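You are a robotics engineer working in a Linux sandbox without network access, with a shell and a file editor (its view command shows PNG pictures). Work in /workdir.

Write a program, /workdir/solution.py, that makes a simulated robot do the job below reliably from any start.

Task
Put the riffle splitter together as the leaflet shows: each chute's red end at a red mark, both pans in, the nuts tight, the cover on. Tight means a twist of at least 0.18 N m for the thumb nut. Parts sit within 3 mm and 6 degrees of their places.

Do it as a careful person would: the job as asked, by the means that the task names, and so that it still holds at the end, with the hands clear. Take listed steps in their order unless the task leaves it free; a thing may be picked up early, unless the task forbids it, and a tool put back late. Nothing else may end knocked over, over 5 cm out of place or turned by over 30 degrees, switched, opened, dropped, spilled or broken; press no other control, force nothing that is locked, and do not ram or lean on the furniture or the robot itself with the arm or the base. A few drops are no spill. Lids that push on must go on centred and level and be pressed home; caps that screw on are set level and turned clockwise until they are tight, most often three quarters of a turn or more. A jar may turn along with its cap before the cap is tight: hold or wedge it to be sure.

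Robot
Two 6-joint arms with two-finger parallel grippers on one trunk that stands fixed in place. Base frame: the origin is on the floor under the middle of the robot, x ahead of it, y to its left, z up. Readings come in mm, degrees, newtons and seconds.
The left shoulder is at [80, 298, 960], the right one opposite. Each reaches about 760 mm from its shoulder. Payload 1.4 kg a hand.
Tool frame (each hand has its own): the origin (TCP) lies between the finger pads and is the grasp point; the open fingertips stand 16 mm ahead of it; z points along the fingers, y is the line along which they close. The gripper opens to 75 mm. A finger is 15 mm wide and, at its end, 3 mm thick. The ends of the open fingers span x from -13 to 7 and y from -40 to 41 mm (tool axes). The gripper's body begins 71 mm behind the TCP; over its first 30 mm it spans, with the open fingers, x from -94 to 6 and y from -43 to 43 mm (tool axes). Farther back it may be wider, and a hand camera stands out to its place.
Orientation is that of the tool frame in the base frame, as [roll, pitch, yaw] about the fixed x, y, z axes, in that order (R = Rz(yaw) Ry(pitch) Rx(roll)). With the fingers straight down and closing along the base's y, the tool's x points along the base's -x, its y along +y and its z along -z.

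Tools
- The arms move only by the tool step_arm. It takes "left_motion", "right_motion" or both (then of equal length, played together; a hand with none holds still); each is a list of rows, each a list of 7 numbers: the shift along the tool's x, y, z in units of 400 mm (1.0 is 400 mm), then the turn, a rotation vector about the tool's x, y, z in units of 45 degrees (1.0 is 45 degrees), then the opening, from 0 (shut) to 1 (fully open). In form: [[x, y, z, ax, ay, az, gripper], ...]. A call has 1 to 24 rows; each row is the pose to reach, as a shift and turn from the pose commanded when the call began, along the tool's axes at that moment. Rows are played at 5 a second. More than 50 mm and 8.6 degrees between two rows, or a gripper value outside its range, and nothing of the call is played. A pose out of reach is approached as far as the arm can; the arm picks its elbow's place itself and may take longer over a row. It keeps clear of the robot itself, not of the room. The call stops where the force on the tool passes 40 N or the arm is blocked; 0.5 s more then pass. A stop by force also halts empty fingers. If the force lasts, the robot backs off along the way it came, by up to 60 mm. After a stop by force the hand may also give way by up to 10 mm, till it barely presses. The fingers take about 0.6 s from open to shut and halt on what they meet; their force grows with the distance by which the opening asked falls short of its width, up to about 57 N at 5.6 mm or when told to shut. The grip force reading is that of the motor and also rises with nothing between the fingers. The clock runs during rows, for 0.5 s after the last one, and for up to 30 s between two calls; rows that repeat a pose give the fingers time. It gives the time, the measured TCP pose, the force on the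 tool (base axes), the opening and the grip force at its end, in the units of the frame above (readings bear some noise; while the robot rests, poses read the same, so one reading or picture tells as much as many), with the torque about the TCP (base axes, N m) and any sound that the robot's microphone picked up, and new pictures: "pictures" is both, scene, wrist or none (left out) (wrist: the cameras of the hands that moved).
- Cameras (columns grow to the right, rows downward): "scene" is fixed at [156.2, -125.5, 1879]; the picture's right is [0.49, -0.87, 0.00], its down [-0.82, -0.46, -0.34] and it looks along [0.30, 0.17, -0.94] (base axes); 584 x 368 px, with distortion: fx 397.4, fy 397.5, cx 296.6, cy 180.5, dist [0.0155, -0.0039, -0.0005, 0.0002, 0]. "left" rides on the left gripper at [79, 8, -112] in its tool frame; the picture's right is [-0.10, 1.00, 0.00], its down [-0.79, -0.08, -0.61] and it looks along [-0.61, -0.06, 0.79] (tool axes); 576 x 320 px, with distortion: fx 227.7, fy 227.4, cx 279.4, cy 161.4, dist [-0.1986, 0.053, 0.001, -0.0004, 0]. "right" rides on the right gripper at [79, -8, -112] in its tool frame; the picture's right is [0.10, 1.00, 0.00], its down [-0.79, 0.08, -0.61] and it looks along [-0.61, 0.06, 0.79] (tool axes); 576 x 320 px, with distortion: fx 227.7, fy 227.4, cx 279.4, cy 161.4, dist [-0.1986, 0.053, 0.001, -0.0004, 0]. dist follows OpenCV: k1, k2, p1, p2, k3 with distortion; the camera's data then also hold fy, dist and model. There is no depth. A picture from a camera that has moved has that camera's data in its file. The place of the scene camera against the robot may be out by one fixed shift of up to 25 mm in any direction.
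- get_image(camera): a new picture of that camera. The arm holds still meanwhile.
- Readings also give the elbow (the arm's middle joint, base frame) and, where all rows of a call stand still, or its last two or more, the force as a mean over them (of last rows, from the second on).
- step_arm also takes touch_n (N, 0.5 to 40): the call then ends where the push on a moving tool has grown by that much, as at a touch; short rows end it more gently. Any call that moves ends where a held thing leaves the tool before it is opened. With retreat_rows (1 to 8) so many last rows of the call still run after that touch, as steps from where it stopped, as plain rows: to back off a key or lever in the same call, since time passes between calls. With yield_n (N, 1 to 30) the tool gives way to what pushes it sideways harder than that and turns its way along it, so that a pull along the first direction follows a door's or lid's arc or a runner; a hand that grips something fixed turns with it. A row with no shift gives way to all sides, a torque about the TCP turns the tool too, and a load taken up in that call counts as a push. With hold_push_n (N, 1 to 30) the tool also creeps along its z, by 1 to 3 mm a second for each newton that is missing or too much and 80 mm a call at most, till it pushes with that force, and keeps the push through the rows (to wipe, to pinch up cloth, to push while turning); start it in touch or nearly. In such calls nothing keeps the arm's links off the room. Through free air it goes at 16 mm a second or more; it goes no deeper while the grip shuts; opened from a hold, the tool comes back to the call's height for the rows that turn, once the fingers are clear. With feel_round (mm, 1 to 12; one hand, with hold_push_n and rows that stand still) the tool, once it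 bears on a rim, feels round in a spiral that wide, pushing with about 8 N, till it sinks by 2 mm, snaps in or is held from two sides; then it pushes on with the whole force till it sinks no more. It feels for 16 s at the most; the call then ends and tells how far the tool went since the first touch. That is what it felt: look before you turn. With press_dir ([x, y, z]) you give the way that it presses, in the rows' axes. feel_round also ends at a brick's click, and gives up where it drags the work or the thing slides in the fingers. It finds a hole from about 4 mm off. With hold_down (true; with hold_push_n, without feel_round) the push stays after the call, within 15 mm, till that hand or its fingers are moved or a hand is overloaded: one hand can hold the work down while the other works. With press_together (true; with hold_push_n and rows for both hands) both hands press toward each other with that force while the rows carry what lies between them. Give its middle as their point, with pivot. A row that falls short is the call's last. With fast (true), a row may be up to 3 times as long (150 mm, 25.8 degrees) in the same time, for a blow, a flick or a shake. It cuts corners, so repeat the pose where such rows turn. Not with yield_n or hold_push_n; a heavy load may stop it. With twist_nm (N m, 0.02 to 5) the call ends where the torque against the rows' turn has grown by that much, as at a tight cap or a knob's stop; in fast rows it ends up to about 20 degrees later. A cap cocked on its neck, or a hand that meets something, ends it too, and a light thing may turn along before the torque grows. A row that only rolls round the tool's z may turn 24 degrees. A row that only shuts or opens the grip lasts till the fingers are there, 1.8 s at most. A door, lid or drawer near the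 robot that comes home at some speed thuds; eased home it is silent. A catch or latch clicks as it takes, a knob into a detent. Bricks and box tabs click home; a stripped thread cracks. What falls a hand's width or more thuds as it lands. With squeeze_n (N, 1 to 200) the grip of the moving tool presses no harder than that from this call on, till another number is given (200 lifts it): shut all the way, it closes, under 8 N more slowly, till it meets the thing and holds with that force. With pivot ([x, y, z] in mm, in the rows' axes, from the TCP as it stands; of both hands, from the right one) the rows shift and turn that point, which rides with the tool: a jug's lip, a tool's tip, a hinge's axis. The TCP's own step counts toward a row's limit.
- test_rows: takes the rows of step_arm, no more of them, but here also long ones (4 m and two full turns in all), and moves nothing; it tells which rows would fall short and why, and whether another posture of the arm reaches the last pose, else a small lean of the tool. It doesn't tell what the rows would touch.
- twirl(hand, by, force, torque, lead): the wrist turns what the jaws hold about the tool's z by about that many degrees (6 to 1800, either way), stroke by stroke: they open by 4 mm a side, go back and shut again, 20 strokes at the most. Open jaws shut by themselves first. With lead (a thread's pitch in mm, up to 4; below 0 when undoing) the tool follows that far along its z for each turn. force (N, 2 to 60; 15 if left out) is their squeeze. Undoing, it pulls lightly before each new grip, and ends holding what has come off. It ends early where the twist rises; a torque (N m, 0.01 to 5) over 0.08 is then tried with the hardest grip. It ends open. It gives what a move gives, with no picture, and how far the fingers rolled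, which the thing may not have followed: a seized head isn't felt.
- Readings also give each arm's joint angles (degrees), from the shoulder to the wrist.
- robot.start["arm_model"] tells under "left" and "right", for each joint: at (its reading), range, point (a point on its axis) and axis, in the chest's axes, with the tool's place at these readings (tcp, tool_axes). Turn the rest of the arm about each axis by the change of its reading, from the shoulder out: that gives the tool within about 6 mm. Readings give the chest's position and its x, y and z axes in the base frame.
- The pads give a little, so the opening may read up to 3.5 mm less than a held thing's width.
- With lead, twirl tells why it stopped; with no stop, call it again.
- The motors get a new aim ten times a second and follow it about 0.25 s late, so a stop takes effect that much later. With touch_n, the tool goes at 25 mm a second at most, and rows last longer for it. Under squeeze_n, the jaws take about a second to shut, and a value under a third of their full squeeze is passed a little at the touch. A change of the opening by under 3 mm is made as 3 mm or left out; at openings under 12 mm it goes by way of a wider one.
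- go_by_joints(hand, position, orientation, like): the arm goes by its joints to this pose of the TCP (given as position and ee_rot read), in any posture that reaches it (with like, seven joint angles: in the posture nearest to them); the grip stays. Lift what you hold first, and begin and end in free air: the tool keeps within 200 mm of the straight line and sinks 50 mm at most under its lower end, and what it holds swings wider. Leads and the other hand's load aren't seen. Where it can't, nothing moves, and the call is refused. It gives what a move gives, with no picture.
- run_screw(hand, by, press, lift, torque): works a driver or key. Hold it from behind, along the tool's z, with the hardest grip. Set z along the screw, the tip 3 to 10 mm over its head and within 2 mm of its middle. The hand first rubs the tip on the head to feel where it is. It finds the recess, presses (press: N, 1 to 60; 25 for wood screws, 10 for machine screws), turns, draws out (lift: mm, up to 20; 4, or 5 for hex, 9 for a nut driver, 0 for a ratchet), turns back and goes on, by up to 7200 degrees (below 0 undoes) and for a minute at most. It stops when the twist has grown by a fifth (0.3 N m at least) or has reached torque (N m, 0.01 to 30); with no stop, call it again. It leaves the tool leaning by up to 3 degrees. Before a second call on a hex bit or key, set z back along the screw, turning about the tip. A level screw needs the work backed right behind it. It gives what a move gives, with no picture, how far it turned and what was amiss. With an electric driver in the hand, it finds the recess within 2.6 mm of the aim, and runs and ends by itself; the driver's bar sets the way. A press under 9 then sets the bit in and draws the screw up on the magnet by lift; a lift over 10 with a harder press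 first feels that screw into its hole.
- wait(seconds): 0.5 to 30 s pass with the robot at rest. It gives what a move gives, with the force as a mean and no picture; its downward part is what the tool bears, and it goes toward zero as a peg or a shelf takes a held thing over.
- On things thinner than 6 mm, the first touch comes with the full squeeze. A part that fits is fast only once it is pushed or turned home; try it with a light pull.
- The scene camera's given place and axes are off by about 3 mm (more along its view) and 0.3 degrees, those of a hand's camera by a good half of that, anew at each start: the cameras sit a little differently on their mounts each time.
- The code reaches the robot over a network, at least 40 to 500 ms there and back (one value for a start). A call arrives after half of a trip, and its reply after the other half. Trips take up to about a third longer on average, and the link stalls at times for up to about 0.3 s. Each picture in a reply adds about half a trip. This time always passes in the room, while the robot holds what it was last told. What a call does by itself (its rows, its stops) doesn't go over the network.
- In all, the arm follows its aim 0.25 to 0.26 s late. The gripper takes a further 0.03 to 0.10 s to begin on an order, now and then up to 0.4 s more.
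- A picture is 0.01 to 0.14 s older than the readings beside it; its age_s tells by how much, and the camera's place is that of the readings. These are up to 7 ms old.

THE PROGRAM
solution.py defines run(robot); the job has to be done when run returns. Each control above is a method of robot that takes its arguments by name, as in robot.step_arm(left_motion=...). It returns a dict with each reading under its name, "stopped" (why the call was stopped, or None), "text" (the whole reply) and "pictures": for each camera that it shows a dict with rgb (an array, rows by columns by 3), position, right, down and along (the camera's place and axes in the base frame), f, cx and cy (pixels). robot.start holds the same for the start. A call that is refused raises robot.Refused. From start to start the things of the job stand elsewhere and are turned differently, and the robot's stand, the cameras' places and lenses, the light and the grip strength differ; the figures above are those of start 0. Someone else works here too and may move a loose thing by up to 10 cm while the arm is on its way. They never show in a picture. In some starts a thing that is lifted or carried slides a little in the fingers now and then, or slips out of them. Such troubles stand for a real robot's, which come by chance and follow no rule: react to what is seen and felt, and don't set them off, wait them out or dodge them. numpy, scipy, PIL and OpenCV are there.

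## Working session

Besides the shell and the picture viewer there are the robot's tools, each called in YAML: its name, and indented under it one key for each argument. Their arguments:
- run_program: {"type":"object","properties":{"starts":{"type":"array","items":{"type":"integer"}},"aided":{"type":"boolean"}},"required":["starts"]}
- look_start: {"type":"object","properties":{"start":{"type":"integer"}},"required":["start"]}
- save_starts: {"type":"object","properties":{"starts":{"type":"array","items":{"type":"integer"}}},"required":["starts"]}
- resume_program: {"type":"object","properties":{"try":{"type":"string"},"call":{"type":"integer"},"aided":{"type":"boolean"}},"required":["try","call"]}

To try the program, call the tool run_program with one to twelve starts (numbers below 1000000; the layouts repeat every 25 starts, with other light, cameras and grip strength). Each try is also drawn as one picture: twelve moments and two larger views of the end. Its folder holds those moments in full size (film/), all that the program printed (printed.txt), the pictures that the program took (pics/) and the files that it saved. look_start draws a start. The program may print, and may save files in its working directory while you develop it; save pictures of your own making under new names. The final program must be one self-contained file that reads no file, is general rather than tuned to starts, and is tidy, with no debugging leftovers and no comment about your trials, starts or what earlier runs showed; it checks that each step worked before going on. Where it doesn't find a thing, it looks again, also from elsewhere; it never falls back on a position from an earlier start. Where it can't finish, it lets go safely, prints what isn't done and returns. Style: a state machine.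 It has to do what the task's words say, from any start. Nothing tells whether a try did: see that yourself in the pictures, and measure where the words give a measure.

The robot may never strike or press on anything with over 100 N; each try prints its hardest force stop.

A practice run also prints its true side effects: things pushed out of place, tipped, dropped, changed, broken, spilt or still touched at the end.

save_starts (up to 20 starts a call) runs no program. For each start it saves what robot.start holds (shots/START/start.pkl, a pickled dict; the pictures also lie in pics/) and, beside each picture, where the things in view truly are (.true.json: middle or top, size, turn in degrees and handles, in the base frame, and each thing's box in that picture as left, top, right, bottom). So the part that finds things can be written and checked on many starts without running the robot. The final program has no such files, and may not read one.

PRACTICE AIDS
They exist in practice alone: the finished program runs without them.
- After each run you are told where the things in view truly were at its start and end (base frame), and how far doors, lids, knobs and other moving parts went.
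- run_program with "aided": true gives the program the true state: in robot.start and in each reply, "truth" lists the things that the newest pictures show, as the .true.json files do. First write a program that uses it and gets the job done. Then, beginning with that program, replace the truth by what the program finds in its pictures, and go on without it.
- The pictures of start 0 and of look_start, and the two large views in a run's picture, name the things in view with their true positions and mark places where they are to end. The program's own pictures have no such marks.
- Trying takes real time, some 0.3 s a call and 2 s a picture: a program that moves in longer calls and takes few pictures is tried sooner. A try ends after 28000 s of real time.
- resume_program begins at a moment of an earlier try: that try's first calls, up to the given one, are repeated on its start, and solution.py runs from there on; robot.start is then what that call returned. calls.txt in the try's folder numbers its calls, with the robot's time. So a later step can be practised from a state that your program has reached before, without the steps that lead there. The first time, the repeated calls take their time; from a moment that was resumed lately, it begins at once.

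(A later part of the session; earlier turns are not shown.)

```bash
cd /workdir && sed -n 1531,2070p built_v8.py
```

```text
    hopper, cover = (Seat(kind, kind, [flat(0, 0, z, yaw) for yaw in (0, 180)]) for kind, z in (('hopper', SHELF_TOP), ('cover', COVER_SEAT)))
    return [pans[:1], pans[1:], *chutes, [hopper], nuts[:1], nuts[1:], [cover]]


def grip_end(goal, grip):
    """1 if the hand is at the left end of a part that lies at goal on the frame, else -1."""
    return 1 if (goal @ grip.pose)[1, 3] > goal[1, 3] else -1


def pan_slope(along):
    """The slope of a pan with its front in the bay and its bottom on the bay's end rim."""
    return np.degrees((RIM_TOP - PLATE_TOP) / (PAN_END + 89 - along)) if along > 2 else 0.0


def pan_pose(goal, end, x=0.0, rear=0.0, y=0.0, z=0.0, slope=0.0, roll=0.0):
    """A pan off goal: its front x outward, y back and z up; its rear end outward by rear and up by slope; its inner side down by roll."""
    side, front = np.sign(goal[0, 3]), goal[:3, 3] - end * PAN_END * EY
    yaw = np.degrees(side * end * (x - rear) / (2 * PAN_END))
    return shift(*front) @ shift(side * x, end * y, z) @ rz(yaw) @ rx(end * slope) @ ry(-side * roll) @ shift(*-front) @ goal


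def pan_tail(pose, goal):
    """The end (1 or -1 in y) of a pan that is farthest out of its bay, how far it stands back, and its way in x to the bay's inner side."""
    x, y, _ = max(apply(pose, np.outer((1, -1), PAN_END * EY)), key=lambda end: abs(end[1]) + abs(end[0] - goal[0, 3]) / 2)
    return int(np.sign(y)), abs(y) - PAN_END, 0.98 * goal[0, 3] - x


def way_in(kind, goal, end, along):
    """Poses on the frame that a part passes on its way to goal; it is let go in the last one."""
    if kind == 'chute':
        return [shift(3, goal[1, 3], 126) @ ry(-10) @ shift(0, -goal[1, 3], -SLOT_FLOOR + 5) @ goal, shift(z=14) @ goal]
    if kind == 'pan':
        back = max(along, PAN_BACK)
        return [pan_pose(goal, end, *station) for station in
                ((10, 10, back, 30, 8), (2, 3, back, 0, 8, 3), (0, 0, along, 0, pan_slope(along)))]
    return [shift(z=HOVER) @ goal, goal]


def strain(room, least):
    """The cost of leaving the joints this little room; infinite below least."""
    return np.where(room < least, np.inf, np.clip(9 - room, 0, None) ** 2 / 18)


def from_above(tools):
    return (tools[..., 2, 2] < -0.55) & (np.abs(tools[..., 2, 1]) < 0.4)


def usable(grip, rest):
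    """Whether a grip comes from above, and keeps the hand off the bench, when its part rests there in this way."""
    return from_above(rest @ grip.pose) and clearance(hand_pieces(1, rest @ grip.pose, grip.opening)[2:], [], 5) > 4


class Planner:
    """Finds the cheapest move that brings a loose part to, or nearer to, one of some seats."""

    def __init__(self, arms, frame, bench, failures, margin=4.0, lenient=False):
        self.margin = margin                                 # mm between the hand's body and other things
        self.arms, self.frame, self.bench, self.failures = arms, frame, bench, failures
        self.belief, self.known = frame.belief, {}
        self.grips = {kind: grips + [arm.grip._replace(pose=inv(arm.load().pose)) for arm in arms if arm.load() and arm.load().kind == kind]
                      for kind, grips in GRIPS.items()}
        self.movable = [part for part in self.belief.parts if lenient and part.holder is None and part is not frame]

    def squeeze(self, arm, tool, opening, part, fingers=True):
        """The cost of how near the hand comes to things other than part; infinite if too near to one that has to stay."""
        key = (arm, (tool * 100).round().astype(int).tobytes(), opening, part)
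            pieces = hand_pieces(arm.sign, tool, opening)
            fixed = [(other.shape, other.where()) for other in self.belief.parts if other is not part and other not in self.movable]
            body = clearance(pieces[2:], self.belief.walls + fixed, 16)
            tips = clearance(pieces[:2], self.belief.walls + fixed, 7) if fingers and body > self.margin else 7
            self.known[key] = (np.inf if body < self.margin or tips < 0.375 * self.margin else
                               (16 - body) ** 2 / 50 + (7 - tips) ** 2 / 15 + 3 * len(self.in_the_way(pieces, part)))

    def in_the_way(self, pieces, part):
        return [other for other in self.movable if other is not part and clearance(pieces, [(other.shape, other.where())], 4) < 4]

    def reach_costs(self, arm, poses, grips):
        """Costs, as far as the joints go, of each grip on a part at each of these poses."""
        tools = poses[:, None] @ np.array([grip.pose for grip in grips])
        room = np.minimum(arm.room(tools), arm.room(shift(z=HOVER) @ tools) + 1)
        return strain(room * from_above(tools), 2) + [grip.cost for grip in grips]

    def room_cost(self, arm, part, pose, grip):
        return sum(self.squeeze(arm, shift(z=z) @ pose @ grip.pose, grip.opening, part) / share for z, share in ((0, 1), (HOVER, 3)))

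    def takes(self, part):
        """Ways (cost, arm, index of the grip) in which the joints could take a part, cheapest first."""
        grips = GRIPS[part.kind]
        if part.holder in self.arms:
            return [(0.0, part.holder, len(grips))]
        costs = [(cost + self.failures[part, arm, id(grip)] + 0.3 * self.failures[part], arm, i) for arm in self.arms
                 for i, (grip, cost) in enumerate(zip(grips, self.reach_costs(arm, part.where()[None], grips)[0])) if cost < np.inf]
        return sorted(costs, key=lambda way: way[0])

    def take_cost(self, arm, part, grip):
        return 0.0 if part.holder is arm else self.room_cost(arm, part, part.where(), grip)

    def fits(self, seats):
        """Moves without a part, by arm and index of the grip, in which the joints could fill these seats."""
        kind, found = seats[0].kind, defaultdict(list)
        for seat, along in product(seats, (0.0, PAN_SHORT) if kind == 'pan' else (0.0,)):
            for goal, arm, end in product(seat.poses, self.arms, (1, -1)):
                chosen = [(i, grip) for i, grip in enumerate(self.grips[kind]) if grip.fitting and grip_end(goal, grip) == end]
                if not chosen or kind == 'hopper' and end != arm.sign:          # the other hand has to watch the hopper's far end
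                    continue
                poses = self.frame.where() @ np.array(way_in(kind, goal, end, along))
                costs = strain(arm.room(poses[:, None] @ np.array([grip.pose for _, grip in chosen])).min(0), 3)
                for (i, grip), cost in zip(chosen, costs + along / 50 + 0.3 * self.failures[seat.name]):
                    if cost < np.inf:
                        found[arm, i].append(Move(cost, None, arm, grip, seat, goal, along))
        return {key: sorted(moves, key=lambda move: move.cost) for key, moves in found.items()}

    def fit_cost(self, move, part):
        end = grip_end(move.goal, move.grip)
        cost = max(self.squeeze(move.arm, self.frame.where() @ pose @ move.grip.pose, move.grip.width + RELEASE, part, part.kind != 'chute')
                   for pose in way_in(part.kind, move.goal, end, move.along)[1:])
        if move.along and cost < np.inf:
            push = self.pushes(part, move.goal, end, move.along)
            cost += push.cost / 4 if push else np.inf
        return cost

    def pushes(self, pan, goal, end, along, aside=0.0):
        """The best way to push a pan home, by the outside of its rear wall or the inside of its front wall, or None."""
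        drag = 1.4 * aside if along < PAN_NEAR and abs(aside) > 3 else 0.0
        key = (pan, goal[0, 3], end, along, drag)
            walls = ([(end * PAN_END, roll, 33) for roll in (30, 40, 50, 60)]
                     + [(end * (5 - PAN_END), roll, 38) for roll in (-10, 0, 10)])
            ways, steps = [], np.array([(drag, -6 * end, 0), (0, 20 * end, 0), (0, (along + 12) * end, 0)])
            for arm, yaw, lean, (y, roll, z), x in product(self.arms, range(-30, 31, 10), range(0, 33, 8), walls, (0, 9, 18)):
                tool = hold((0, 0, 0), end * yaw, lean, -end * roll)
                tips = apply(tool, corners_of((-8, 6.5), (-6, 6), (FINGERTIP,)))
                lead = tips[end * tips[:, 1] < (end * tips[:, 1]).min() + 1].mean(0)
                place = shift(goal[0, 3] + x * np.sign(goal[0, 3]), y, z)
                poses = np.array([self.frame.where() @ place @ shift(*(step - lead)) @ tool for step in steps])
                cost = strain(arm.room(poses).min(), 3) + abs(yaw) / 60 + x / 20
                ways += [Push(cost, arm, inv(tool) @ shift(*lead), place, drag, poses)] * bool(cost < np.inf)
            ways = [way._replace(cost=way.cost + max(self.squeeze(way.arm, pose, PUSH_OPENING, pan) for pose in way.tools)) for way in ways]
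            self.known[key] = min((way for way in ways if way.cost < np.inf), key=lambda way: way.cost, default=None)

    def direct(self, parts, fits):
        sure = [part for part in parts if part.shape is not SHAPES['toppled']]
        options = sorted(((cost + move.cost, part, move) for part in sure for cost, arm, i in self.takes(part)
                          for move in fits.get((arm, i), ())), key=lambda option: option[0])
        best = None
        for cost, part, move in options:
            if best and cost > best.cost:
                break
            cost += self.take_cost(move.arm, part, move.grip)
            cost += self.fit_cost(move, part) if cost < np.inf else 0
            if cost < (best.cost if best else np.inf):
                best = move._replace(cost=cost, part=part)
        return best

    def spots(self, part, others, rest):
        """Poses on the bench, turned like rest but for the yaw, with free room round them; and their costs."""
        x, y = self.bench.half
        places = apply(self.bench.pose, corners_of(np.arange(30 - x, x, 28), np.arange(30 - y, y, 35), (0,)))
        near = np.min([shape.distance(apply(inv(pose), places + 4 * EZ)) for shape, pose in others], axis=0)
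        places = places[near > part.shape.high[:2].min() + 16]
        yaws = (0,) if part.kind == 'nut' else range(0, 360, 20)
        poses = np.array([flat(*place, yaw) @ rest for place in places for yaw in yaws])
        corners = corners_of(*zip(part.shape.low, part.shape.high))
        edge = self.bench.inside(corners @ poses[:, :3, :3].transpose(0, 2, 1) + poses[:, None, :3, 3]).min(1)
        way = sum(np.linalg.norm(poses[:, :2, 3] - other.where()[:2, 3], axis=1) for other in (part, self.frame))
        keep = edge > 14
        return poses[keep], (way / 400 + np.clip(45 - edge, 0, None) / 20)[keep]

    def staged(self, part, fits, keep_out=(), rest=SAME):
        """A move to a place on the bench from which one of fits can take the part; with no fits, from which it can be set upright."""
        grips = self.grips[part.kind]
        others = [*self.belief.walls, *keep_out] + [(other.shape, other.where()) for other in self.belief.parts if other is not part]
        firsts = [(cost + self.take_cost(arm, part, grips[i]), arm, i) for cost, arm, i in self.takes(part)]
        if fits:
            seconds = [(min((move.cost + self.fit_cost(move, part) for move in moves[:8]), default=np.inf), *key)
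                       for key, moves in fits.items()]
        else:
            seconds = firsts if rest is SAME else [(0.0, arm, i) for arm in self.arms for i, grip in enumerate(grips)
                                                   if usable(grip, SAME) and usable(grip, rest)]
        poses, costs = self.spots(part, others, rest)
        tables = []
        for ways in (firsts, seconds):
            ways = [way for way in ways if way[0] < np.inf]
            if not ways or not len(poses):
                return None
            tables.append((ways, np.hstack([cost + self.reach_costs(arm, poses, grips[i:i + 1]) for cost, arm, i in ways])))
        costs = costs + sum(table.min(1) for _, table in tables)
        best = None
        for n in np.argsort(costs)[:400]:
            if costs[n] >= (best.cost - 0.5 if best else np.inf):
                break
            room = clearance([(part.shape, shift(z=26) @ poses[n])], [(s, shift(z=26) @ T) for s, T in others], 26)
            if room < 13:
                continue
            chosen = [min(((table[n, k] - table[n].min() + self.room_cost(ways[k][1], part, poses[n], grips[ways[k][2]]), k)
                           for k in np.argsort(table[n])[:8] if table[n, k] < np.inf)) for ways, table in tables]
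            cost = costs[n] + (26 - room) / 10 + chosen[0][0] + chosen[1][0]
            if cost < (best.cost if best else np.inf):
                _, arm, i = tables[0][0][chosen[0][1]]
                best = Move(cost, part, arm, grips[i], None, poses[n], 0.0)
        return best

    def put_away(self, part):
        """A move that sets a held part down in a free place, or else where it was taken."""
        return self.staged(part, None) or Move(0.0, part, part.holder, self.grips[part.kind][-1], None, part.source, 0.0)

    def toward_upright(self, part):
        """A move that stands a toppled part up anywhere, or else lays it where that can be done."""
        rest = shift(*apply(part.where(), part.shape.middle) * (-1, -1, 0)) @ part.where()
        return self.staged(part, None) or self.staged(part, None, rest=rest)

    def choose(self, seats, parts):
        fits = self.fits(seats)
        best = self.direct(parts, fits)
        if not fits or best and best.cost < 5:
            return best
        parts = sorted(parts, key=lambda part: min((way[0] for way in self.takes(part)), default=np.inf))
        move = next(filter(None, (self.staged(part, fits) for part in parts)), None)
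        return move if move and not (best and best.cost < move.cost + 1.5) else best

    def clearing(self, seats, parts):
        """A move that takes a loose part out of the way of one that brings a part to these seats."""
        lenient = Planner(self.arms, self.frame, self.bench, self.failures, self.margin, lenient=True)
        move = lenient.choose(seats, parts)
        if not move:
            return None
        poses, end = [move.part.where(), shift(z=HOVER) @ move.part.where()], grip_end(move.goal, move.grip)
        poses += list(self.frame.where() @ way_in(move.part.kind, move.goal, end, move.along)) if move.seat else [move.goal]
        hand = [piece for pose in poses for piece in hand_pieces(move.arm.sign, pose @ move.grip.pose, move.grip.opening)]
        if move.along:
            push = lenient.pushes(move.part, move.goal, end, move.along)
            hand += [piece for tool in push.tools for piece in hand_pieces(push.arm.sign, tool, PUSH_OPENING)]
        return next(filter(None, (self.staged(part, None, hand) for part in lenient.in_the_way(hand, move.part))), None)

    def next_move(self, seats, spare):
        """The next move toward filling one of seats; an empty spare seat may serve to pass a part from arm to arm."""
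< truncated lines 240-263 >
..., 1200), (-1000, 1000), (-1, height), NOTHING, False)
    return s, SAME


class Eyes:
    """Keeps the belief in step with what the cameras show."""

    def __init__(self, robot):
        self.robot, self.belief, self.bench = robot, Belief(BENCH_HEIGHT), Bench()
        self.arms = [Arm(robot, self.belief, side) for side in ('left', 'right')]
        self.frame, self.label_votes, self.losses = None, 0.0, Counter()
        self.unchecked, self.lost = [], []          # parts let go on the frame; parts that are not where they were

    def parts(self, kind):
        return [part for part in self.belief.parts if part.kind == kind]

    def missing(self):
        return [kind for kind, count in COUNTS.items() if len(self.parts(kind)) < count]

    def use(self, arm):
        """Clears the way for this arm."""
        for other in self.arms:
            if other is not arm:
                other.park()

    def wary(self, unknown):
        """While things are unknown the hands keep well above the bench."""
        self.belief.unknown = [slab(60)] * unknown

    def chart(self, arm, view):
        self.bench.add(Overview(view, arm.camera()[0]))
        self.belief.walls = [self.bench.walls(), self.bench.leaflet(self.frame.pose)]

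    def agreement(self, arm, view, saved, doubt):
        """Fits a saved state to a picture, with more doubt about the arm's joints; gives the share of edge points that match."""
        self.belief.restore(saved)
        self.belief.loosen(arm.index[DRIFT], spread(*[doubt] * 6))
        self.belief.observe(view, arm, self.belief.parts, 6 if doubt else 4)
        shown, matches = np.array([(part.shown, part.match) for part in self.belief.parts]).T
        return np.average(matches, weights=shown) if shown.sum() > 100 else 1.0

    def look(self, arm):
        view, saved = arm.view(), self.belief.save()
        plain = self.agreement(arm, view, saved, 0)
        if plain < 0.42 and self.agreement(arm, view, saved, 1.2) < plain + 0.15:
            self.agreement(arm, view, saved, 0)
        return view

    def look_at(self, arm, point, yaw, lean, distance):
        arm.travel(arm.viewpoint(point, yaw, lean, distance), 0, look=True)
        return self.look(arm)

    def look_at_frame(self, arm, aim, yaw, lean):
        arm.travel(arm.viewpoint(self.frame.pose[:3, 3] + np.multiply(aim, (1, arm.sign, 1)), yaw * arm.sign, lean, 40), 0, look=True)

    def viewpoints(self, part, view, first):
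        """Arms and poses from which much of a part on the frame shows, best first; it counts for an arm to be first."""
        options = {}
        for arm, (yaw, lean) in product(self.arms, CLOSE_LOOKS):
            aim = apply(self.frame.where(), part.pose[:3, 3] * (1.5, 1, 1) + (0, 0.6 * arm.sign * part.shape.high[1], part.shape.high[2]))
            with suppress(Trouble):
                pose = arm.viewpoint(aim, yaw * arm.sign, lean, 60, alone=True)
                options[pose.tobytes()] = (len(part.edges(view, pose @ arm.mount())[0]) * (1.5 if arm is first else 1), arm, pose)
        options = sorted(options.values(), key=lambda option: -option[0])
        return [(arm, pose) for count, arm, pose in options[:3] if count >= 0.4 * options[0][0]]

    def refit(self, part, view, arm, doubt, enough, others=()):
        """Fits a part that matches badly anew, from farther off and from other poses; keeps what is clearly better."""
        start = self.belief.save()
        best, least, few = (start, part.match, part.shown), max(part.match + 0.4 * (1 - enough), 0.45), 0.6 * part.shown
        for pose in [part.pose, *others] if part.match < enough and part.shown >= 8 else ():
            self.belief.restore(start)
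            part.pose = pose
            part.unsettle(doubt)
            self.belief.observe(view, arm, [part], 6)
            if part.match > least and part.shown > few:
                best, least = (self.belief.save(), part.match, part.shown), part.match + 0.05
        self.belief.restore(best[0])
        part.match, part.shown = best[1:]

    def lose(self, part, arm):
        self.lost.append((arm, part.kind, part.where()))
        self.losses[part.kind] += 1
        self.belief.parts.remove(part)

    def fallen(self, kind, pose):
        """Where a part ends if it falls straight down from pose."""
        others = [(part.shape, part.where()) for part in self.belief.parts if not isinstance(part.holder, Limb)]
        while (room := clearance([(SHAPES[kind], pose)], others)) > 1.5:
            pose = shift(z=-room) @ pose
        return pose

    def retrieve(self, arm, kind, pose, seats):
        """Looks for a part round the pose where it was lost: on the bench, in the seats below, and on what lies below."""
        below = self.fallen(kind, pose)
        seats = [self.frame.where() @ seat for seat in seats]
        options = sorted((seat for seat in seats if np.linalg.norm((seat - pose)[:2, 3]) < 20),
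                         key=lambda seat: np.linalg.norm(gap(pose, seat)))[:2] + [below] * bool(below[2, 3] > 5)
        self.use(arm)
        for yaw, lean in SECOND_LOOKS:
            if kind not in self.missing():
                break
            view = self.look_at(arm, below[:3, 3], yaw, lean, 130)
            self.review(arm, view, toppled=True)
            for option in options:
                part = kind in self.missing() and prove(self.belief, view, arm, kind, option, spread(3, 3, 6, 4, 4, 3), 0.5)
                if part:
                    part.put(self.frame, part.pose, spread(1.5, 1.5, 2, 2, 2, 1.5))
                    self.unchecked.append(part)

    def review(self, arm, view, toppled=False):
        """Looks for the missing parts in a picture, and anew for those that it does not bear out."""
        camera, doubtful = arm.camera()[0], {}
        for part in [part for part in self.belief.parts if part.holder is None and part.kind in COUNTS]:
            sight = camera[:3, 3] - apply(part.pose, part.shape.middle)
            red_counts = part.shape is not SHAPES['toppled'] and (unit(sight)[2] > 0.7 or part.match < 0.5)
            shares = [min(share, 1) for colour, share in backing(part, view, camera).items() if colour != RED or red_counts]
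            telling = shares and part.shown >= 8 and (np.linalg.norm(sight) < 390 or max(shares) < 0.5)
            if telling and (min(shares) < 1 or part.shown > 18 and part.match < DOUBTFUL[part.kind]):
                doubtful[part] = np.mean(shares)
        self.belief.parts = [part for part in self.belief.parts if part not in doubtful]
        overview = Overview(view, camera) if self.missing() else None
        for rests in ({kind: [rest] for kind, rest in UPRIGHT.items()}, TOPPLED)[:1 + toppled]:
            for kind in self.missing():
                for part in detect(self.belief, self.bench, view, arm, overview, kind, rests[kind]):
                    part.unsettle(RESTING)
                    if kind == 'chute' and (toppled or self.losses[kind]):
                        part.shape = SHAPES['toppled']
        for part, share in doubtful.items():
            twin = next((new for new in self.parts(part.kind) if np.abs(gap(part.pose, new.where())).max() < 5), None)
            others = [(other.shape, other.where()) for other in self.belief.parts]
            if twin:
                self.belief.parts[self.belief.parts.index(twin)] = part
                part.pose, part.index, part.match = twin.pose, twin.index, twin.match
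            elif share > 0.55 and part.kind in self.missing() and clearance([(part.shape, shift(z=3) @ part.pose)], others, 0) > -3:
                self.belief.parts.append(part)

    def spot_frame(self):
        """Finds the frame's blue plate roughly, from above or else from a hand."""
        for camera in ('scene', 'scene', 'left', 'right'):
            picture = self.robot.get_image(camera=camera)['pictures'][camera]
            arm = next((arm for arm in self.arms if arm.side == camera), None)
            view = View(picture, arm.mount(), arm.width) if arm else View(picture)
            patch = largest_patch(Overview(view, shift(z=-self.belief.height - PLATE_TOP) @ camera_pose(picture)).materials == BLUE, 7)
            if patch and np.all(np.abs(patch[1] - (100, 150)) < (30, 45)):
                return self.belief.add('frame', patch[0], spread(20, 20, .05, .05, .05, 3))
            self.use(None)
        raise Trouble('the frame is not to be seen')

    def fix_frame(self, arm):
        """Looks at the frame from three sides, which also tells the arm's hidden errors."""
        self.use(arm)
        for aim in FRAME_VIEWS:
            self.look_at_frame(arm, *aim)
            view, saved = arm.view(), self.belief.save()
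            self.belief.align(view, arm, self.frame)
            self.belief.observe(view, arm, self.belief.parts, 8)
            if self.frame.match < 0.5:
                self.belief.restore(saved)
                continue
            if arm is self.arms[1]:
                self.chart(arm, view)
            label = view.project(apply(inv(arm.camera()[0]) @ self.frame.pose, corners_of((-80, -72, -64), (104, 112, 120), (PLATE_TOP,))))
            self.label_votes += np.float32([0, -1, 1, 0, 0, 0])[view.material_at(label[None])].sum()
            arm.fixed = True
        if not arm.fixed:
            raise Trouble('the %s camera does not make out the frame' % arm.side)

    def sweep(self, arm, views, least=0, toppled=False):
        """Looks over an arm's side of the bench, at least from so many places, until nothing is missing."""
        for count, (aim, yaw, lean) in enumerate(views):
            if count >= least and not self.missing():
                break
            self.use(arm)
            view = self.look_at(arm, self.frame.pose[:3, 3] + (aim[0], aim[1] * arm.sign, 0), yaw * arm.sign, lean, 150)
            if least:
                self.chart(arm, view)
            self.review(arm, view, toppled)

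    def survey(self):
        self.wary(True)
        for arm in self.arms:
            if not arm.fixed and arm.width > 70:
                self.belief.observe(arm.view(), arm, [Fingers(arm, arm.width)])
        self.frame = self.frame or self.spot_frame()
        for arm in self.arms:
            self.fix_frame(arm)
        for arm in self.arms[::-1]:
            self.sweep(arm, SIDE_VIEWS[:3], 3)
        self.wary(False)


# ---------------------------------------------------------------- handling the parts

SLOP = dict(chute=(.3, 1.5, .3), pan=(2, 1.5, 1), hopper=(3, 1.5, 1), nut=(.5, 3, .5), cover=(1, 2, 1.5))   # degrees in the fingers
SWEEPS = ((3.5, 6), (4.5, 8), (3, 5), (5, 9), (4, 7), (6, 9))           # how far to rub, slowly one way and fast the other
PAN_SWINGS = ((5, 9), (8, 13), (3, 11), (10, 15))                     # how far outward a pan starts, and how far inward it is led
UNLIMITED = 200                                                       # the squeeze that stands for the full one


class Hands(Eyes):
    """Takes parts, sets them down and fits them, watching each through the hand's camera."""

    def confirm(self, arm, part):
        """Makes sure that a part is still where it was seen."""
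        part.unsettle(RESTING * 9)
        view = self.look(arm)
        self.refit(part, view, arm, spread(6, 6, .1, .1, .1, 8), DOUBTFUL[part.kind] + 0.05)
        self.review(arm, view)
        strict = part.shown > 60 and not part.holder and self.losses[part.kind] < 3
        if part in self.belief.parts and part.shown > 16 and part.match < DOUBTFUL[part.kind] / (1 if strict else 2):
            self.lose(part, arm)
        if part not in self.belief.parts:
            raise Trouble('the %s is not where it was' % part.kind)
        return view

    def examine(self, chute, least):
        """Looks at a fallen chute from several sides: where its red corner is, and whether its open top or its red end is up."""
        arm = min(self.arms, key=lambda arm: abs(chute.pose[1, 3] - 300 * arm.sign))
        votes, opened = np.array([0.2, 0, 0, 0]), []
        self.use(arm)
        for yaw, lean in SECOND_LOOKS:
            arm.travel(arm.viewpoint(apply(chute.pose, chute.shape.middle), yaw * arm.sign, lean, 80), 0, look=True)
            view = self.confirm(arm, chute)
            votes = tell_corner(chute, view, arm.camera()[0], votes)
            upright = min(chute.pose, chute.pose @ FLIP, key=tilt_of)
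            if tilt_of(upright) < 20:
                opened += filter(None, [openness(self.belief, view, arm.camera()[0], upright)])
        if opened and np.median(opened) > least:
            chute.shape = SHAPES['chute']
        chute.put(None, upright @ FLIP if opened and chute.shape is SHAPES['toppled'] else upright, 0)
        chute.unsettle(TUMBLED / 9)

    def look_at_load(self, arm, watcher=None, slide=1.0):
        """Looks at a held part, which may have slid between the pads."""
        load = arm.load()
        if not arm.gripping():
            raise Trouble('the %s has slipped' % load.kind)
        load.unsettle(spread(slide, .05, slide, *np.multiply(SLOP[load.kind], (1, min(1, 2 * slide), min(1, 2 * slide)))))
        view = self.look(watcher or arm)
        if not watcher:
            self.refit(load, view, arm, spread(4, .05, 4, .5, 7, .5), max(0.5, DOUBTFUL[load.kind]))

    def take(self, part, arm, grip):
        guide, seen = Guide(arm, arm, SAME, part, (2, 1.2, 1.5, 1.5, 2.5, 1.5)), part.where()

        def above(height):
            return inv(part.where()) @ shift(z=height) @ part.where() @ grip.pose

        self.use(arm)
        arm.travel(guide.tool(above(HOVER)), grip.opening, look=True)
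        self.confirm(arm, part)
        if np.abs(gap(seen, part.where())).max() > 14:
            raise Trouble('the %s has been moved' % part.kind)
        guide.settle(above(HOVER), (14, 14, 18, 9, 9, 9), 2)
        guide.steer(above(20))
        guide.settle(above(20), (5, 3, 5, 4, 5, 4), 2)
        guide.steer(grip.pose, look=True)
        self.look(arm)
        if np.linalg.norm(guide.miss(grip.pose)[:3]) > 10:
            raise Trouble('the fingers do not get down to the %s' % part.kind)
        guide.settle(grip.pose, (2.5, 2.5, 2.5, 2.5, 4, 2.5), 3)
        miss = guide.miss(grip.pose)
        arm.grip = grip
        arm.fingers(0, squeeze_n=UNLIMITED)
        if not arm.gripping():
            arm.fingers(grip.opening)
            part.unsettle(spread(8, 8, 0, 0, 0, 10))
            raise Trouble('the fingers missed the %s' % part.kind)
        tool = grip.pose @ shift(y=-grip.aside) @ nudge(SAME, -miss * (1, 0, 1, 0, 1, 0))
        part.source, part.seat = part.where(), None
        part.put(arm, arm.where() @ inv(tool), about(tool, spread(1.2, .15, 1.2, *SLOP[part.kind])))
        arm.rise(HOVER, look=True)
        self.look_at_load(arm, slide=0.5)

    def let_go(self, arm, opening, holder, pose, doubt):
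        """Opens the fingers and lifts them off; the part is expected at pose on its new holder."""
        part = arm.load()
```

```bash
cd /workdir && sed -n 2071,2612p built_v8.py
```

```text
        arm.fingers(opening)
        part.put(holder, holder.where() @ pose if holder else pose, doubt)
        if holder:
            self.unchecked.append(part)
        arm.rise(HOVER, look=True)

    def set_down(self, move):
        arm, place = move.arm, shift(*move.goal[:3, 3])
        guide = Guide(arm, move.part, inv(move.goal) @ place, Part(self.belief, None, place, None), (2, 2, 1, 1, 1, 2))
        self.use(arm)
        arm.travel(guide.tool(shift(z=HOVER)), look=True)
        self.look_at_load(arm, slide=2)
        guide.steer(shift(z=9))
        guide.settle(shift(z=6), (4, 4, 4, 2.5, 2.5, 4), 2)
        guide.steer(shift(z=-2.5), free=False)
        rest = place @ flat(*guide.where()[:2, 3], 0, yaw_of(guide.where())) @ inv(guide.point)
        self.let_go(arm, move.grip.opening, None, rest, about(guide.point, ON_BENCH))
        self.confirm(arm, move.part)

    def guide_load(self, move, point, tolerance):
        """A guide for that point of the load which is to end at point on the frame."""
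        return Guide(move.arm, move.part, inv(move.goal) @ shift(*point), self.frame, tolerance)

    def bring(self, guide, goal):
        """Carries the load to goal over the frame, and looks at both."""
        self.use(guide.arm)
        guide.arm.travel(guide.tool(goal), look=True)
        self.look_at_load(guide.arm, slide=2)
        if self.frame.match < 0.25 < self.frame.shown / 160:
            self.belief.loosen(self.frame.index, spread(15, 15, 0, 0, 0, 4))
            guide.arm.fixed = False
            raise Trouble('the frame is not where it was')

    def fit_chute(self, move):
        """Dips the chute's near corner into the slot, then levels it, and lets it drop the last bit."""
        slot = move.goal[1, 3]
        guide = self.guide_load(move, (-CHUTE_END, slot, SLOT_FLOOR), (1.3, .4, 1.8, 1, 2, .7))
        gate = -1.5 * np.sign(slot) * (abs(slot) > 4 * SLOT_PITCH)          # a tower stands close by each end slot

        def at(x, y, z, pitch=10):
            return shift(x - CHUTE_END, slot + y, z) @ ry(-pitch)

        self.bring(guide, at(3, gate, 128))
        for _, sweep in SWEEPS:
            if guide.height() > SHELF_TOP - 6:
                guide.settle(at(3, gate, 120), (5, 1.4 if gate else 2.4, 10, 3, 4, 2.5), 4)
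                guide.steer(at(3, gate, 99), free=False)
                guide.rub(lambda x, y: at(3, gate + y, SHELF_TOP - 3), (0, sweep), SHELF_TOP - 6, 1)
            if guide.height() < SHELF_TOP - 6:
                guide.settle(at(3, 0, 97), (2.2, .7, 3.5, 1.5, 3, 1), 3)
                guide.steer(at(3, 0, 83), free=False)
                guide.rub(lambda x, y: at(3 + x, y, RAIL_TOP - 3), (3, sweep), RAIL_TOP - 4, 1)
            if guide.height() < RAIL_TOP - 3:
                guide.steer(at(-3, 0, 82, 8), free=False)
                guide.steer(at(-2, 0, 76, 0), free=False)
                if apply(guide.where(), 2 * CHUTE_END * EX)[2] < RAIL_TOP - 5.5:
                    return self.let_go(move.arm, move.grip.width + 9, self.frame, move.goal, spread(1, 1, 3, 2, 2, 1))
            move.arm.glide(guide.tool(at(3, gate, max(guide.height() + 9, 102))), look=True)
            self.look_at_load(move.arm)
        raise Trouble('the chute does not go into its slot')

    def fit_pan(self, move):
        """Rests the pan's front on the bay's outer rim and slides it in against the inner one; then the same with its held end."""
        arm, end, back, slope = move.arm, grip_end(move.goal, move.grip), max(move.along, PAN_BACK), pan_slope(move.along)
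        guide = self.guide_load(move, move.goal[:3, 3] - end * PAN_END * EY, (1, 1, 1.5, .8, 1.5, .6))

        def at(*station):
            return pan_pose(move.goal, end, *station) @ guide.point

        def down(y):
            """Whether the underside, this far from the front, is below the rims."""
            return apply(guide.where(), corners_of((-29, 29), (end * y,), (0,)))[:, 2].max() < RIM_TOP - 3

        def slide(*stations):
            guide.slide([at(*station) for station in stations], look=True)
            self.look_at_load(arm, slide=0.3)

        self.bring(guide, at(10, 10, back, 30, 8))
        for out, far in PAN_SWINGS:
            guide.steer(at(out, 4, back + out / 2, 16, 8, 3), look=True)
            self.look_at_load(arm, slide=0.3)
            guide.settle(at(out, 4, back + out / 2, 14, 8, 3), (3, 4, 4, 2.5, 3, 1.5), 2)
            slide((out, 4, back + out / 2, 0, 8, 3), (-far, 3, back, -1, 8, 3), (-far / 2, 2, back, -2, 8))
            if move.along and down(0):
                slide((-3, -4, back, -2, slope + 2), (-1.5, -2, back, -1, slope + 0.3))
            for wide, deep in PAN_SWINGS:
                if not move.along and down(0) and not down(2 * PAN_END):
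                    slide((-1, wide / 2, -8, -1, 5), (-1, wide / 2, -8, -1, -0.5, 2), (-3, -deep, -8, -1, -0.7, 2), (-2, -3, -8, -2, -0.7),
                          (0, 0, 0, -1, 0))
            if down(0):
                break
        else:
            raise Trouble('the pan does not go into its bay')
        rest = pan_pose(move.goal, end, y=end * (guide.where() @ inv(guide.point))[1, 3] if move.along else 0, slope=slope)
        self.let_go(arm, move.grip.width + RELEASE, self.frame, rest, spread(1.5, 2.5, 2, 1.5, 2.5, 1))

    def push_pan(self, pan, goal, push, deeper):
        """Pushes a pan along its bay with the fingertips, and drags that end into line, until it drops in."""
        arm, (end, start, aside) = push.arm, pan_tail(pan.pose, goal)
        guide = Guide(arm, arm, push.tip, self.frame, (.8, .8, 1.5, 3, 3, 3))

        def at(back, up=0, x=0):
            return push.place @ shift(x, end * back, up)

        def reached():
            return end * (guide.where()[1, 3] - push.place[1, 3])

        self.use(arm)
        arm.travel(guide.tool(at(start + 12, HOVER)), PUSH_OPENING, look=True)
        self.look(arm)
        guide.steer(at(start + 12, 15))
        guide.settle(at(start + 8), (2, 5, 3, 5, 5, 5), 3)
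        self.unchecked.append(pan)
        for along in (40, 10, 0, -1.5, -3, -5):
            if reached() > max(along + 1.5, 0.5 - deeper):
                arm.glide(guide.tool(at(along - deeper, x=np.clip(aside, -3, 3) * (start > PAN_NEAR))), 3, free=False, look=True)
                left = min(reached(), start)
                pose = pan_pose(goal, end, y=max(left, -2), slope=pan_slope(left))
                pan.put(self.frame, self.frame.where() @ pose, spread(2, 2.5, 1.5, 1, 1, 1.2))
                self.look(arm)
        if push.drag:
            arm.glide(guide.tool(at(-4 - deeper, x=push.drag)), 2, free=False)
        self.belief.loosen(self.frame.index, spread(1, 1.5, 0, 0, 0, 0.7))
        arm.glide(guide.tool(at(14, 4)))
        arm.rise(HOVER, look=True)

    def thread(self, guide, at, sweep):
        """Lowers a hole of the load over a stud, along at(z, x, y); says whether it is on."""
        guide.steer(at(STUD_TOP + 8), look=True)
        self.look_at_load(guide.arm, slide=0.3)
        guide.settle(at(STUD_TOP + 4), 2 * guide.tolerance, 4)
        guide.steer(at(STUD_TOP - 6), free=False)
        guide.rub(lambda x, y: at(STUD_TOP - 2, x, y), sweep, STUD_TOP - 6)
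        guide.steer(at(STUD_TOP - 11), free=False, look=True)
        self.look_at_load(guide.arm, slide=0.3)
        return self.on_stud(guide)

    @staticmethod
    def on_stud(guide):
        x, y, z = guide.where()[:3, 3]
        return z < STUD_TOP - 4.3 and np.hypot(x, abs(y) - STUD_Y) < 6

    def fit_hopper(self, move):
        """Threads the near ear onto its stud, then swings the far ear onto the other while the free hand watches."""
        arm, end = move.arm, grip_end(move.goal, move.grip)
        watcher = next(other for other in self.arms if other is not arm)
        near, far = (self.guide_load(move, (0, k * STUD_Y, SHELF_TOP), tolerance)
                     for k, tolerance in ((end, (.45, .45, 1.5, .6, .8, .6)), (-end, (.6, 1.5, 1.5, .6, .8, .3))))

        def at(z, x=0, y=0, slope=4.5, yaw=0):
            return shift(x, end * STUD_Y + y, z) @ rz(yaw) @ rx(-end * slope)

        def beyond(slope, x=0, y=0):
            return at(119, 0, y, slope, np.degrees(end * x / (2 * STUD_Y))) @ shift(y=-2 * end * STUD_Y)

        self.bring(near, at(150))
        self.look_at(watcher, apply(self.frame.where(), (0, -end * STUD_Y, STUD_TOP)), 40 * end, 24, 70)
        for slow, fast in 2 * SWEEPS:
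            if not (self.on_stud(near) or self.thread(near, at, (slow, fast))):
                continue
            for _ in range(3):
                self.look_at_load(arm, watcher, 0.1)
                if np.all(np.abs(far.miss(beyond(4))[[0, 2, 4]]) < (2.5, 6, 2.5)):
                    break
                far.steer(beyond(4), free=False)
            far.steer(beyond(1), free=False)
            far.rub(lambda y, x: beyond(2, x, y), (slow, 1.6 * fast), STUD_TOP - 7)
            far.steer(beyond(0), free=False)
            self.look_at_load(arm, watcher, 0.1)
            if self.on_stud(far) and self.on_stud(near):
                break
        else:
            raise Trouble('the hopper does not go onto the studs')
        near.steer(at(SHELF_TOP - 2, slope=0), free=False)
        self.let_go(arm, move.grip.width + RELEASE, self.frame, move.goal, spread(1, 1, 3, 1, 2, .5))
        self.look(watcher)

    def fit_nut(self, move):
        """Lowers the nut over its stud until it rests on the thread."""
        guide = self.guide_load(move, move.goal[:3, 3], (.45, .45, 1.5, 1.2, 1.2, 4))

        def at(z, x=0, y=0):
            return shift(x, move.goal[1, 3] + y, z)

        self.bring(guide, at(160))
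        if not any(self.thread(guide, at, sweep) for sweep in 2 * SWEEPS):
            raise Trouble('the nut does not go onto its stud')
        self.let_go(move.arm, move.grip.width + RELEASE, self.frame, move.goal, spread(1, 1, 3, 2, 2, .1))

    def fit_cover(self, move):
        """Dips one corner of the cover's plug into the hopper, slides it into the hopper's corner, and levels it."""
        arm, whole = move.arm, self.guide_load(move, move.goal[:3, 3], (.5, .5, 1.5, .5, .8, .4))
        self.bring(whole, shift(z=COVER_SEAT + HOVER))
        for (i, j), sweep in zip(2 * ((-1, -1), (-1, 1), (1, -1), (1, 1)), SWEEPS):
            corner = self.guide_load(move, (i * PLUG[0], j * PLUG[1], COVER_SEAT), (1.2, 1.2, 1.5, .6, 1, .4))

            def at(out, z, slant):
                return shift(i * (PLUG[0] + out), j * (PLUG[1] + out), COVER_SEAT + z) @ ry(5 * i * slant) @ rx(-2.5 * j * slant)

            corner.steer(at(-5, 17, 1), look=True)
            self.look_at_load(arm, slide=0.3)
            corner.settle(at(-5, 13, 1), (2.5, 2.5, 3, 1.2, 2, .7), 3)
            corner.steer(at(-5, 1, 1), free=False)
            corner.steer(at(7, 1, 1), free=False)
            corner.steer(at(5, -3, 0), free=False)
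            whole.rub(lambda x, y: shift(x, y, COVER_SEAT), sweep, COVER_SEAT + 1)
            whole.steer(shift(z=COVER_SEAT - 4), free=False, look=True)
            self.look_at_load(arm, slide=0.3)
            if whole.height() < COVER_SEAT + 2.8 and lift(move.part.shape, whole.where()) < COVER_SEAT + 5.5:
                break
        self.let_go(arm, move.grip.width + RELEASE, self.frame, move.goal, spread(2, 2, 3, 1, 2, 1))


# ---------------------------------------------------------------- tightening a nut

NUT_OPENING = 38.0
LIGHT, FIRM, HARDEST = 18, 45, 60                       # squeezes in N; a light grip slips on a nut that is down
TIGHT, TIGHT_ENOUGH = 0.3, 0.24                         # N m beyond the joints' friction; the task asks for 0.18
PITCH = 1.0


class Wrench:
    """Turns a nut down clockwise, stroke by stroke, and proves it tight."""

    def __init__(self, eyes, nut):
        self.eyes, self.nut, self.stud = eyes, nut, shift(y=np.sign(nut.pose[1, 3]) * STUD_Y)
        self.arm, self.lean, self.yaws = max((self.stroke(arm, lean) for arm in eyes.arms for lean in (10, 18, 25, 32, 40, 47)),
                                             key=lambda way: min(len(way[2]), 11) - way[1] / 100)
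        if len(self.yaws) < 4:
            raise Trouble('there is no room to turn the nut')
        self.guide = Guide(self.arm, self.arm, SAME, eyes.frame, (1.5, 1.5, 1.5, 2, 2, 3))

    def hand(self, z, yaw, lean=None):
        return self.stud @ shift(z=z) @ round_hold(5, yaw, lean or self.lean)

    def stroke(self, arm, lean):
        """The longest run of turns that this arm can make round the nut at this lean."""
        obstacles, best, run = self.eyes.belief.walls + [(part.shape, part.where()) for part in self.eyes.belief.parts
                                                         if part is not self.nut], [], []
        for yaw in range(130, -131, -10):
            pose = self.eyes.frame.where() @ self.hand(NUT_SEAT - 0.6, yaw, lean)
            free = (arm.room(pose) > 5 and arm.room(shift(z=HOVER) @ pose) > 3
                    and clearance(hand_pieces(arm.sign, pose, NUT_OPENING), obstacles, 4) > 3)
            run = run + [yaw] if free else []
            best = max(best, run, key=len)
        return arm, lean, best

    def height(self):
        """Looks how far down the nut is."""
        self.eyes.belief.loosen(self.nut.index, spread(.1, .1, .8, .1, .1, 0))
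        self.eyes.look(self.arm)
        if self.nut.match < 0.2:
            raise Trouble('the nut is not on its stud')
        return self.nut.pose[2, 3]

    def twist(self, z, yaws, squeeze, look=False):
        """One stroke and the way back; gives the twist felt at its end, and whether the fingers kept their hold."""
        arm, options = self.arm, dict(fingers=0, squeeze_n=squeeze) if squeeze else {}
        self.guide.settle(self.hand(z, yaws[0]), (2.5, 2.5, 2.5, 3, 3, 6), 3)
        with suppress(Stopped):
            self.guide.trace([self.hand(z - 1.5, yaw) for yaw in yaws[1:]], free=False, **options)
        moment, miss = arm.reply[arm.side + '_moment'][2], self.guide.miss(self.hand(z, yaws[-1]))
        held = not arm.reply['stopped'] and 23.5 < arm.width < 28 and abs(miss[0]) < 3.5
        turned = [yaw for yaw in yaws[:-1] if yaw > yaws[-1] + np.linalg.norm(miss[3:])]
        if arm.reply['stopped']:
            with suppress(Stopped):
                arm.fingers(NUT_OPENING)
        self.guide.trace([self.hand(z, yaw) for yaw in turned[::-1] or yaws[:1]], fingers=NUT_OPENING, look=look)
        return moment, held

    def prove(self, z):
        """Short firm strokes; says whether the nut bears their twist."""
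        middle, best = self.yaws[len(self.yaws) // 2], 0.0
        short = np.linspace(middle + 10, middle - 10, 6)
        self.guide.trace([self.hand(z, yaw) for yaw in self.yaws if yaw > middle])
        idle = self.twist(z, short, 0)[0]
        for squeeze in (FIRM, HARDEST, HARDEST, HARDEST):
            moment, held = self.twist(z, short, squeeze)
            best = max(best, moment - idle)
            if best > TIGHT or held and moment - idle < 0.12:
                break
        if best < TIGHT_ENOUGH:
            self.guide.trace([self.hand(z, yaw) for yaw in self.yaws[::-1] if yaw > middle])
        return best >= TIGHT_ENOUGH

    def tighten(self):
        arm, z, span = self.arm, self.nut.pose[2, 3], self.yaws[0] - self.yaws[-1]
        self.eyes.use(arm)
        arm.travel(self.guide.tool(self.hand(z + 25, self.yaws[0])), NUT_OPENING, look=True)
        z, moments, losses = self.height(), [], 0
        self.guide.settle(self.hand(z + 12, self.yaws[0]), (4, 4, 4, 4, 4, 8), 2)
        for count in range(int(10 * 360 / span)):
            look = count % 3 == 2 or z < NUT_SEAT + 1 or losses > 0
            moment, held = self.twist(z, self.yaws, LIGHT, look)
            moments.append(moment)
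            z, losses = self.height() if look else z - PITCH * span / 360, 0 if held else losses + 1
            resisting = not held or moment > np.percentile(moments, 30) + 0.07
            if (z < NUT_SEAT + (2 if resisting else 0) or losses > 2) and self.prove(z):
                return arm.rise(HOVER, look=True)
            if losses > 4:
                break
        raise Trouble('the nut does not get tight')


# ---------------------------------------------------------------- the job as a state machine

State = Enum('State', 'SURVEY SEARCH EXAMINE CHOOSE TAKE SET_DOWN FIT PUSH CHECK TIGHTEN INSPECT RECOVER FINISH')
MOST_STEPS, MOST_TROUBLES = 450, 30
CONVINCING = dict(chute=(8, .33), pan=(30, .75), hopper=(8, .5), nut=(8, .4), cover=(20, .68))     # edge points, share that matches
PAN_STOPS = ((1, 0), *product((1, -1), (20, 45, PAN_SHORT)))                                       # where a pan may stick on its way in


class Job(Hands):
    """Each state is a method that does one step and returns the next state."""

    def __init__(self, robot):
        super().__init__(robot)
        self.steps, self.move, self.short_pan, self.inspected = [], None, None, True
        self.tight, self.examined, self.failures, self.troubles = set(), set(), Counter(), []

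    def run(self):
        state = State.SURVEY
        for _ in range(MOST_STEPS):
            if state is State.FINISH or len(self.troubles) >= MOST_TROUBLES:
                break
            try:
                state = getattr(self, 'do_' + state.name.lower())()
            except (Trouble, self.robot.Refused) as trouble:
                self.troubles.append(str(trouble))
                state = State.RECOVER
        self.do_finish()

    # -- the state of the work

    def occupant(self, seat):
        return next((part for part in self.belief.parts if part.seat is seat), None)

    def open_seats(self):
        """The empty seats of the first step that is not complete."""
        return next(filter(None, ([seat for seat in step if not self.occupant(seat)] for step in self.steps)), [])

    def slack_nuts(self):
        return [nut for nut in self.parts('nut') if nut.seat and nut not in self.tight]

    def tumbled(self):
        """The chutes of which it is not yet known which way up they lie."""
        return [part for part in self.belief.parts if part.shape is SHAPES['toppled'] and not part.holder and part not in self.examined]

    def places(self, kind, part=None):
        """The poses in the seats of a kind that hold no other part, each with its seat."""
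        return [(seat, pose) for step in self.steps for seat in step if seat.kind == kind and self.occupant(seat) in (None, part)
                for pose in seat.poses]

    def nearest(self, part):
        """The seat that a part on the frame is nearest to, its pose there, and the way from that to the part."""
        return min(((seat, pose, gap(pose, part.pose)) for seat, pose in self.places(part.kind, part)),
                   key=lambda option: np.linalg.norm(option[2]))

    def in_place(self, part):
        _, pose, offset = self.nearest(part)
        if part.kind == 'nut':
            return np.abs(offset[:2]).max() < 3 and offset[2] < 3.5
        if part.kind in ('pan', 'cover'):                       # once these are down, the rim round them holds them in place
            return np.all(np.abs(offset) < (4.5, 5, 3.5, 4, 5, 4)) and lift(part.shape, part.pose) < pose[2, 3] + 5
        return np.all(np.abs(offset) < (2.8 if self.failures[part] else 2.4, 3, 2.5, 4, 5, 4))

    def pushable(self, part):
        """Whether this is a pan on the rims of its bay that is nearly home, or else has its front in the bay."""
        offset, front = np.abs(self.nearest(part)[2]), min(apply(part.pose, np.outer((1, -1), PAN_END * EY)), key=lambda end: end[2])
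        return (part.kind == 'pan' and offset[0] < 10 and 2 < offset[2] < 14 and offset[3:].max() < 11
                and (offset[1] < PAN_NEAR or front[2] < RIM_TOP - 2 and front[1] * part.pose[1, 3] < 0))

    def settled(self, part):
        """Whether the last picture shows clearly that a part lies in a seat, or can be pushed into one."""
        shown, match = CONVINCING[part.kind]
        return part.shown >= shown and part.match > match and (self.in_place(part) or self.pushable(part))

    def last_arm(self):
        return min(self.arms, key=lambda arm: (arm.picture is None, arm.parked))

    def planner(self):
        """A planner that lets the hands come the nearer to things, the more often it has found no way."""
        misses = sum(self.failures['plan', seat] for seat in self.open_seats())
        return Planner(self.arms, self.frame, self.bench, self.failures, max(4 - 1.5 * misses, 0))

    # -- the states

    def do_survey(self):
        self.survey()
        self.steps = self.steps or leaflet_steps(self.label_votes > 0)
        return State.SEARCH if self.missing() else State.CHOOSE

    def do_search(self):
        """Looks for missing parts: where one was lost, and then all over the bench."""
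        self.wary(True)
        while self.lost:
            arm, kind, pose = self.lost.pop()
            self.retrieve(arm, kind, pose, [pose for _, pose in self.places(kind)])
        for arm in sorted(self.arms, key=lambda arm: (arm.sign > 0) != bool({'chute', 'pan'} & set(self.missing()))):
            self.sweep(arm, SIDE_VIEWS[::-1], toppled=True)
        self.wary(False)
        return State.CHOOSE

    def do_examine(self):
        chute = self.tumbled()[0]
        self.examined.add(chute)
        self.examine(chute, OPEN - 0.1 * self.failures['look', chute])
        self.failures['look', chute] += 1
        return State.CHOOSE

    def do_choose(self):
        seats, self.move = self.open_seats(), None
        if not any(arm.load() for arm in self.arms):
            if self.unchecked:
                return State.CHECK
            if self.tumbled():
                return State.EXAMINE
            if any(self.failures['turn', nut] < 4 for nut in self.slack_nuts()):
                return State.TIGHTEN
            if not self.inspected and (not seats or seats[0].kind == 'hopper'):
                return State.INSPECT
        if not seats:
            return State.FINISH
        spare = self.steps[1] if seats[0] in self.steps[0] else []
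        self.move = move = self.planner().next_move(seats, spare)
        if not move:
            self.troubles.append('no way to fill the seat of the %s' % seats[0].name)
            self.failures['plan', seats[0]] += 1
            self.unchecked = [part for part in self.belief.parts if part.holder is self.frame and not part.seat]
            return State.SEARCH if self.failures['plan', seats[0]] < 4 else State.FINISH
        return State.TAKE if not move.arm.load() else State.FIT if move.seat else State.SET_DOWN

    def do_take(self):
        self.failures['since the take'] = 0
        self.examined.discard(self.move.part)
        self.take(self.move.part, self.move.arm, self.move.grip)
        return State.FIT if self.move.seat else State.SET_DOWN

    def do_set_down(self):
        self.failures[self.move.part, self.move.arm, id(self.move.grip)] += 0.5
        self.set_down(self.move)
        return State.CHOOSE

    def do_fit(self):
        getattr(self, 'fit_' + self.move.part.kind)(self.move)
        self.inspected = False
        return State.CHECK

    def do_check(self):
        """Looks, if need be from more sides, whether a part on the frame has come to rest in a seat."""
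        part, arm = self.unchecked.pop(), self.last_arm()
        part.seat, view, goal = None, self.look(arm), self.nearest(part)[1]
        others = [pan_pose(goal, end, y=along, slope=pan_slope(along)) for end, along in PAN_STOPS if part.kind == 'pan']
        for arm, pose in [] if self.settled(part) else self.viewpoints(part, view, arm):
            self.use(arm)
            arm.travel(pose, 0, look=True)
            part.unsettle(spread(1, 1, 2, 1, 1, 1))
            self.refit(part, self.look(arm), arm, spread(3, 3, 9, 5, 7, 3), CONVINCING[part.kind][1] + 0.1, others)
            if self.settled(part):
                break
        if part.match < 0.2 and (part.shown >= 8 or self.failures[part]):
            self.lose(part, arm)
        elif self.in_place(part) and (part.kind not in ('pan', 'cover') or self.settled(part) or self.failures[part] > 1):
            part.seat = self.nearest(part)[0]
            return State.CHOOSE
        elif self.pushable(part) and self.failures['push', part] < 3:
            self.short_pan = part
            return State.PUSH
        self.failures[part] += 1
        del self.failures['push', part]
        raise Trouble('the %s is not in its seat' % part.kind)

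    def do_push(self):
        pan, goal = self.short_pan, self.nearest(self.short_pan)[1]
        push = self.planner().pushes(pan, goal, *pan_tail(pan.pose, goal))
        self.failures['push', pan] += 1
        if not push:
            raise Trouble('there is no room to push the pan')
        self.push_pan(pan, goal, push, 1.5 * (self.failures['push', pan] - 1))
        return State.CHECK

    def do_tighten(self):
        nut = min(self.slack_nuts(), key=lambda nut: self.failures['turn', nut])
        self.failures['turn', nut] += 1
        try:
            Wrench(self, nut).tighten()
        except Trouble:
            self.unchecked.append(nut)
            raise
        self.tight.add(nut)
        return State.CHOOSE

    def do_inspect(self):
        """Looks once more at the parts that lie loose in their seats: before the hopper hides the chutes, and at the end."""
        self.inspected, arm = True, self.last_arm()
        kinds = ('pan', 'chute' if self.open_seats() else 'cover')
        parts = [part for part in self.belief.parts if part.seat and part.kind in kinds]
        for part in parts:
            self.belief.loosen(part.index, spread(.5, .5, 1, .5, .5, .5))
        self.use(arm)
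        self.look_at_frame(arm, *FRAME_VIEWS[1])
        self.look(arm)
        self.unchecked += [part for part in parts if part.shown >= 20 and (part.match < DOUBTFUL[part.kind] / 2 or not self.in_place(part))]
        return State.CHOOSE

    def do_recover(self):
        """Gets the hands clear after a trouble, and notes what has been dropped and what has failed."""
        move, self.move = self.move, None
        if move:
            self.failures.update([move.part, move.seat and move.seat.name, 'since the take'])
            self.failures[move.part, move.arm, id(move.arm.grip if move.arm.load() else move.grip)] += 2
            if self.failures[move.part] > 3 and move.part.holder is None and move.part in self.belief.parts:
                self.lose(move.part, move.arm)
        for arm in self.arms:
            if arm.load():
                arm.fingers(0)
                if not arm.gripping():
                    self.lose(arm.load(), arm)
            elif arm.opening < 1 < arm.width:
                arm.fingers(arm.width + RELEASE)
            if not arm.parked and clearance(arm.pieces(arm.where(), arm.width), arm.obstacles(), 12) < 12:
                arm.rise(HOVER)
        if not all(arm.fixed for arm in self.arms) or not self.steps:
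            return State.SURVEY
        self.wary(False)
        return State.SEARCH if self.missing() and not any(arm.load() for arm in self.arms) else State.CHOOSE

    def do_finish(self):
        """Puts down what is held, takes the hands clear and tells what is not done."""
        for arm in 3 * self.arms:
            with suppress(Trouble, self.robot.Refused):
                if arm.load() and arm.gripping():
                    self.set_down(self.planner().put_away(arm.load()))
                arm.park()
        undone = ['the %s is not in place' % seat.name for step in self.steps or leaflet_steps(True) for seat in step if not self.occupant(seat)]
        undone += ['the %s is not tight' % nut.seat.name for nut in self.slack_nuts()]
        reason = self.troubles[-1] if self.troubles else 'too many steps'
        print('Not done: %s. Last trouble: %s.' % ('; '.join(undone), reason) if undone else 'The splitter is assembled.')


def run(robot):
    Job(robot).run()
```

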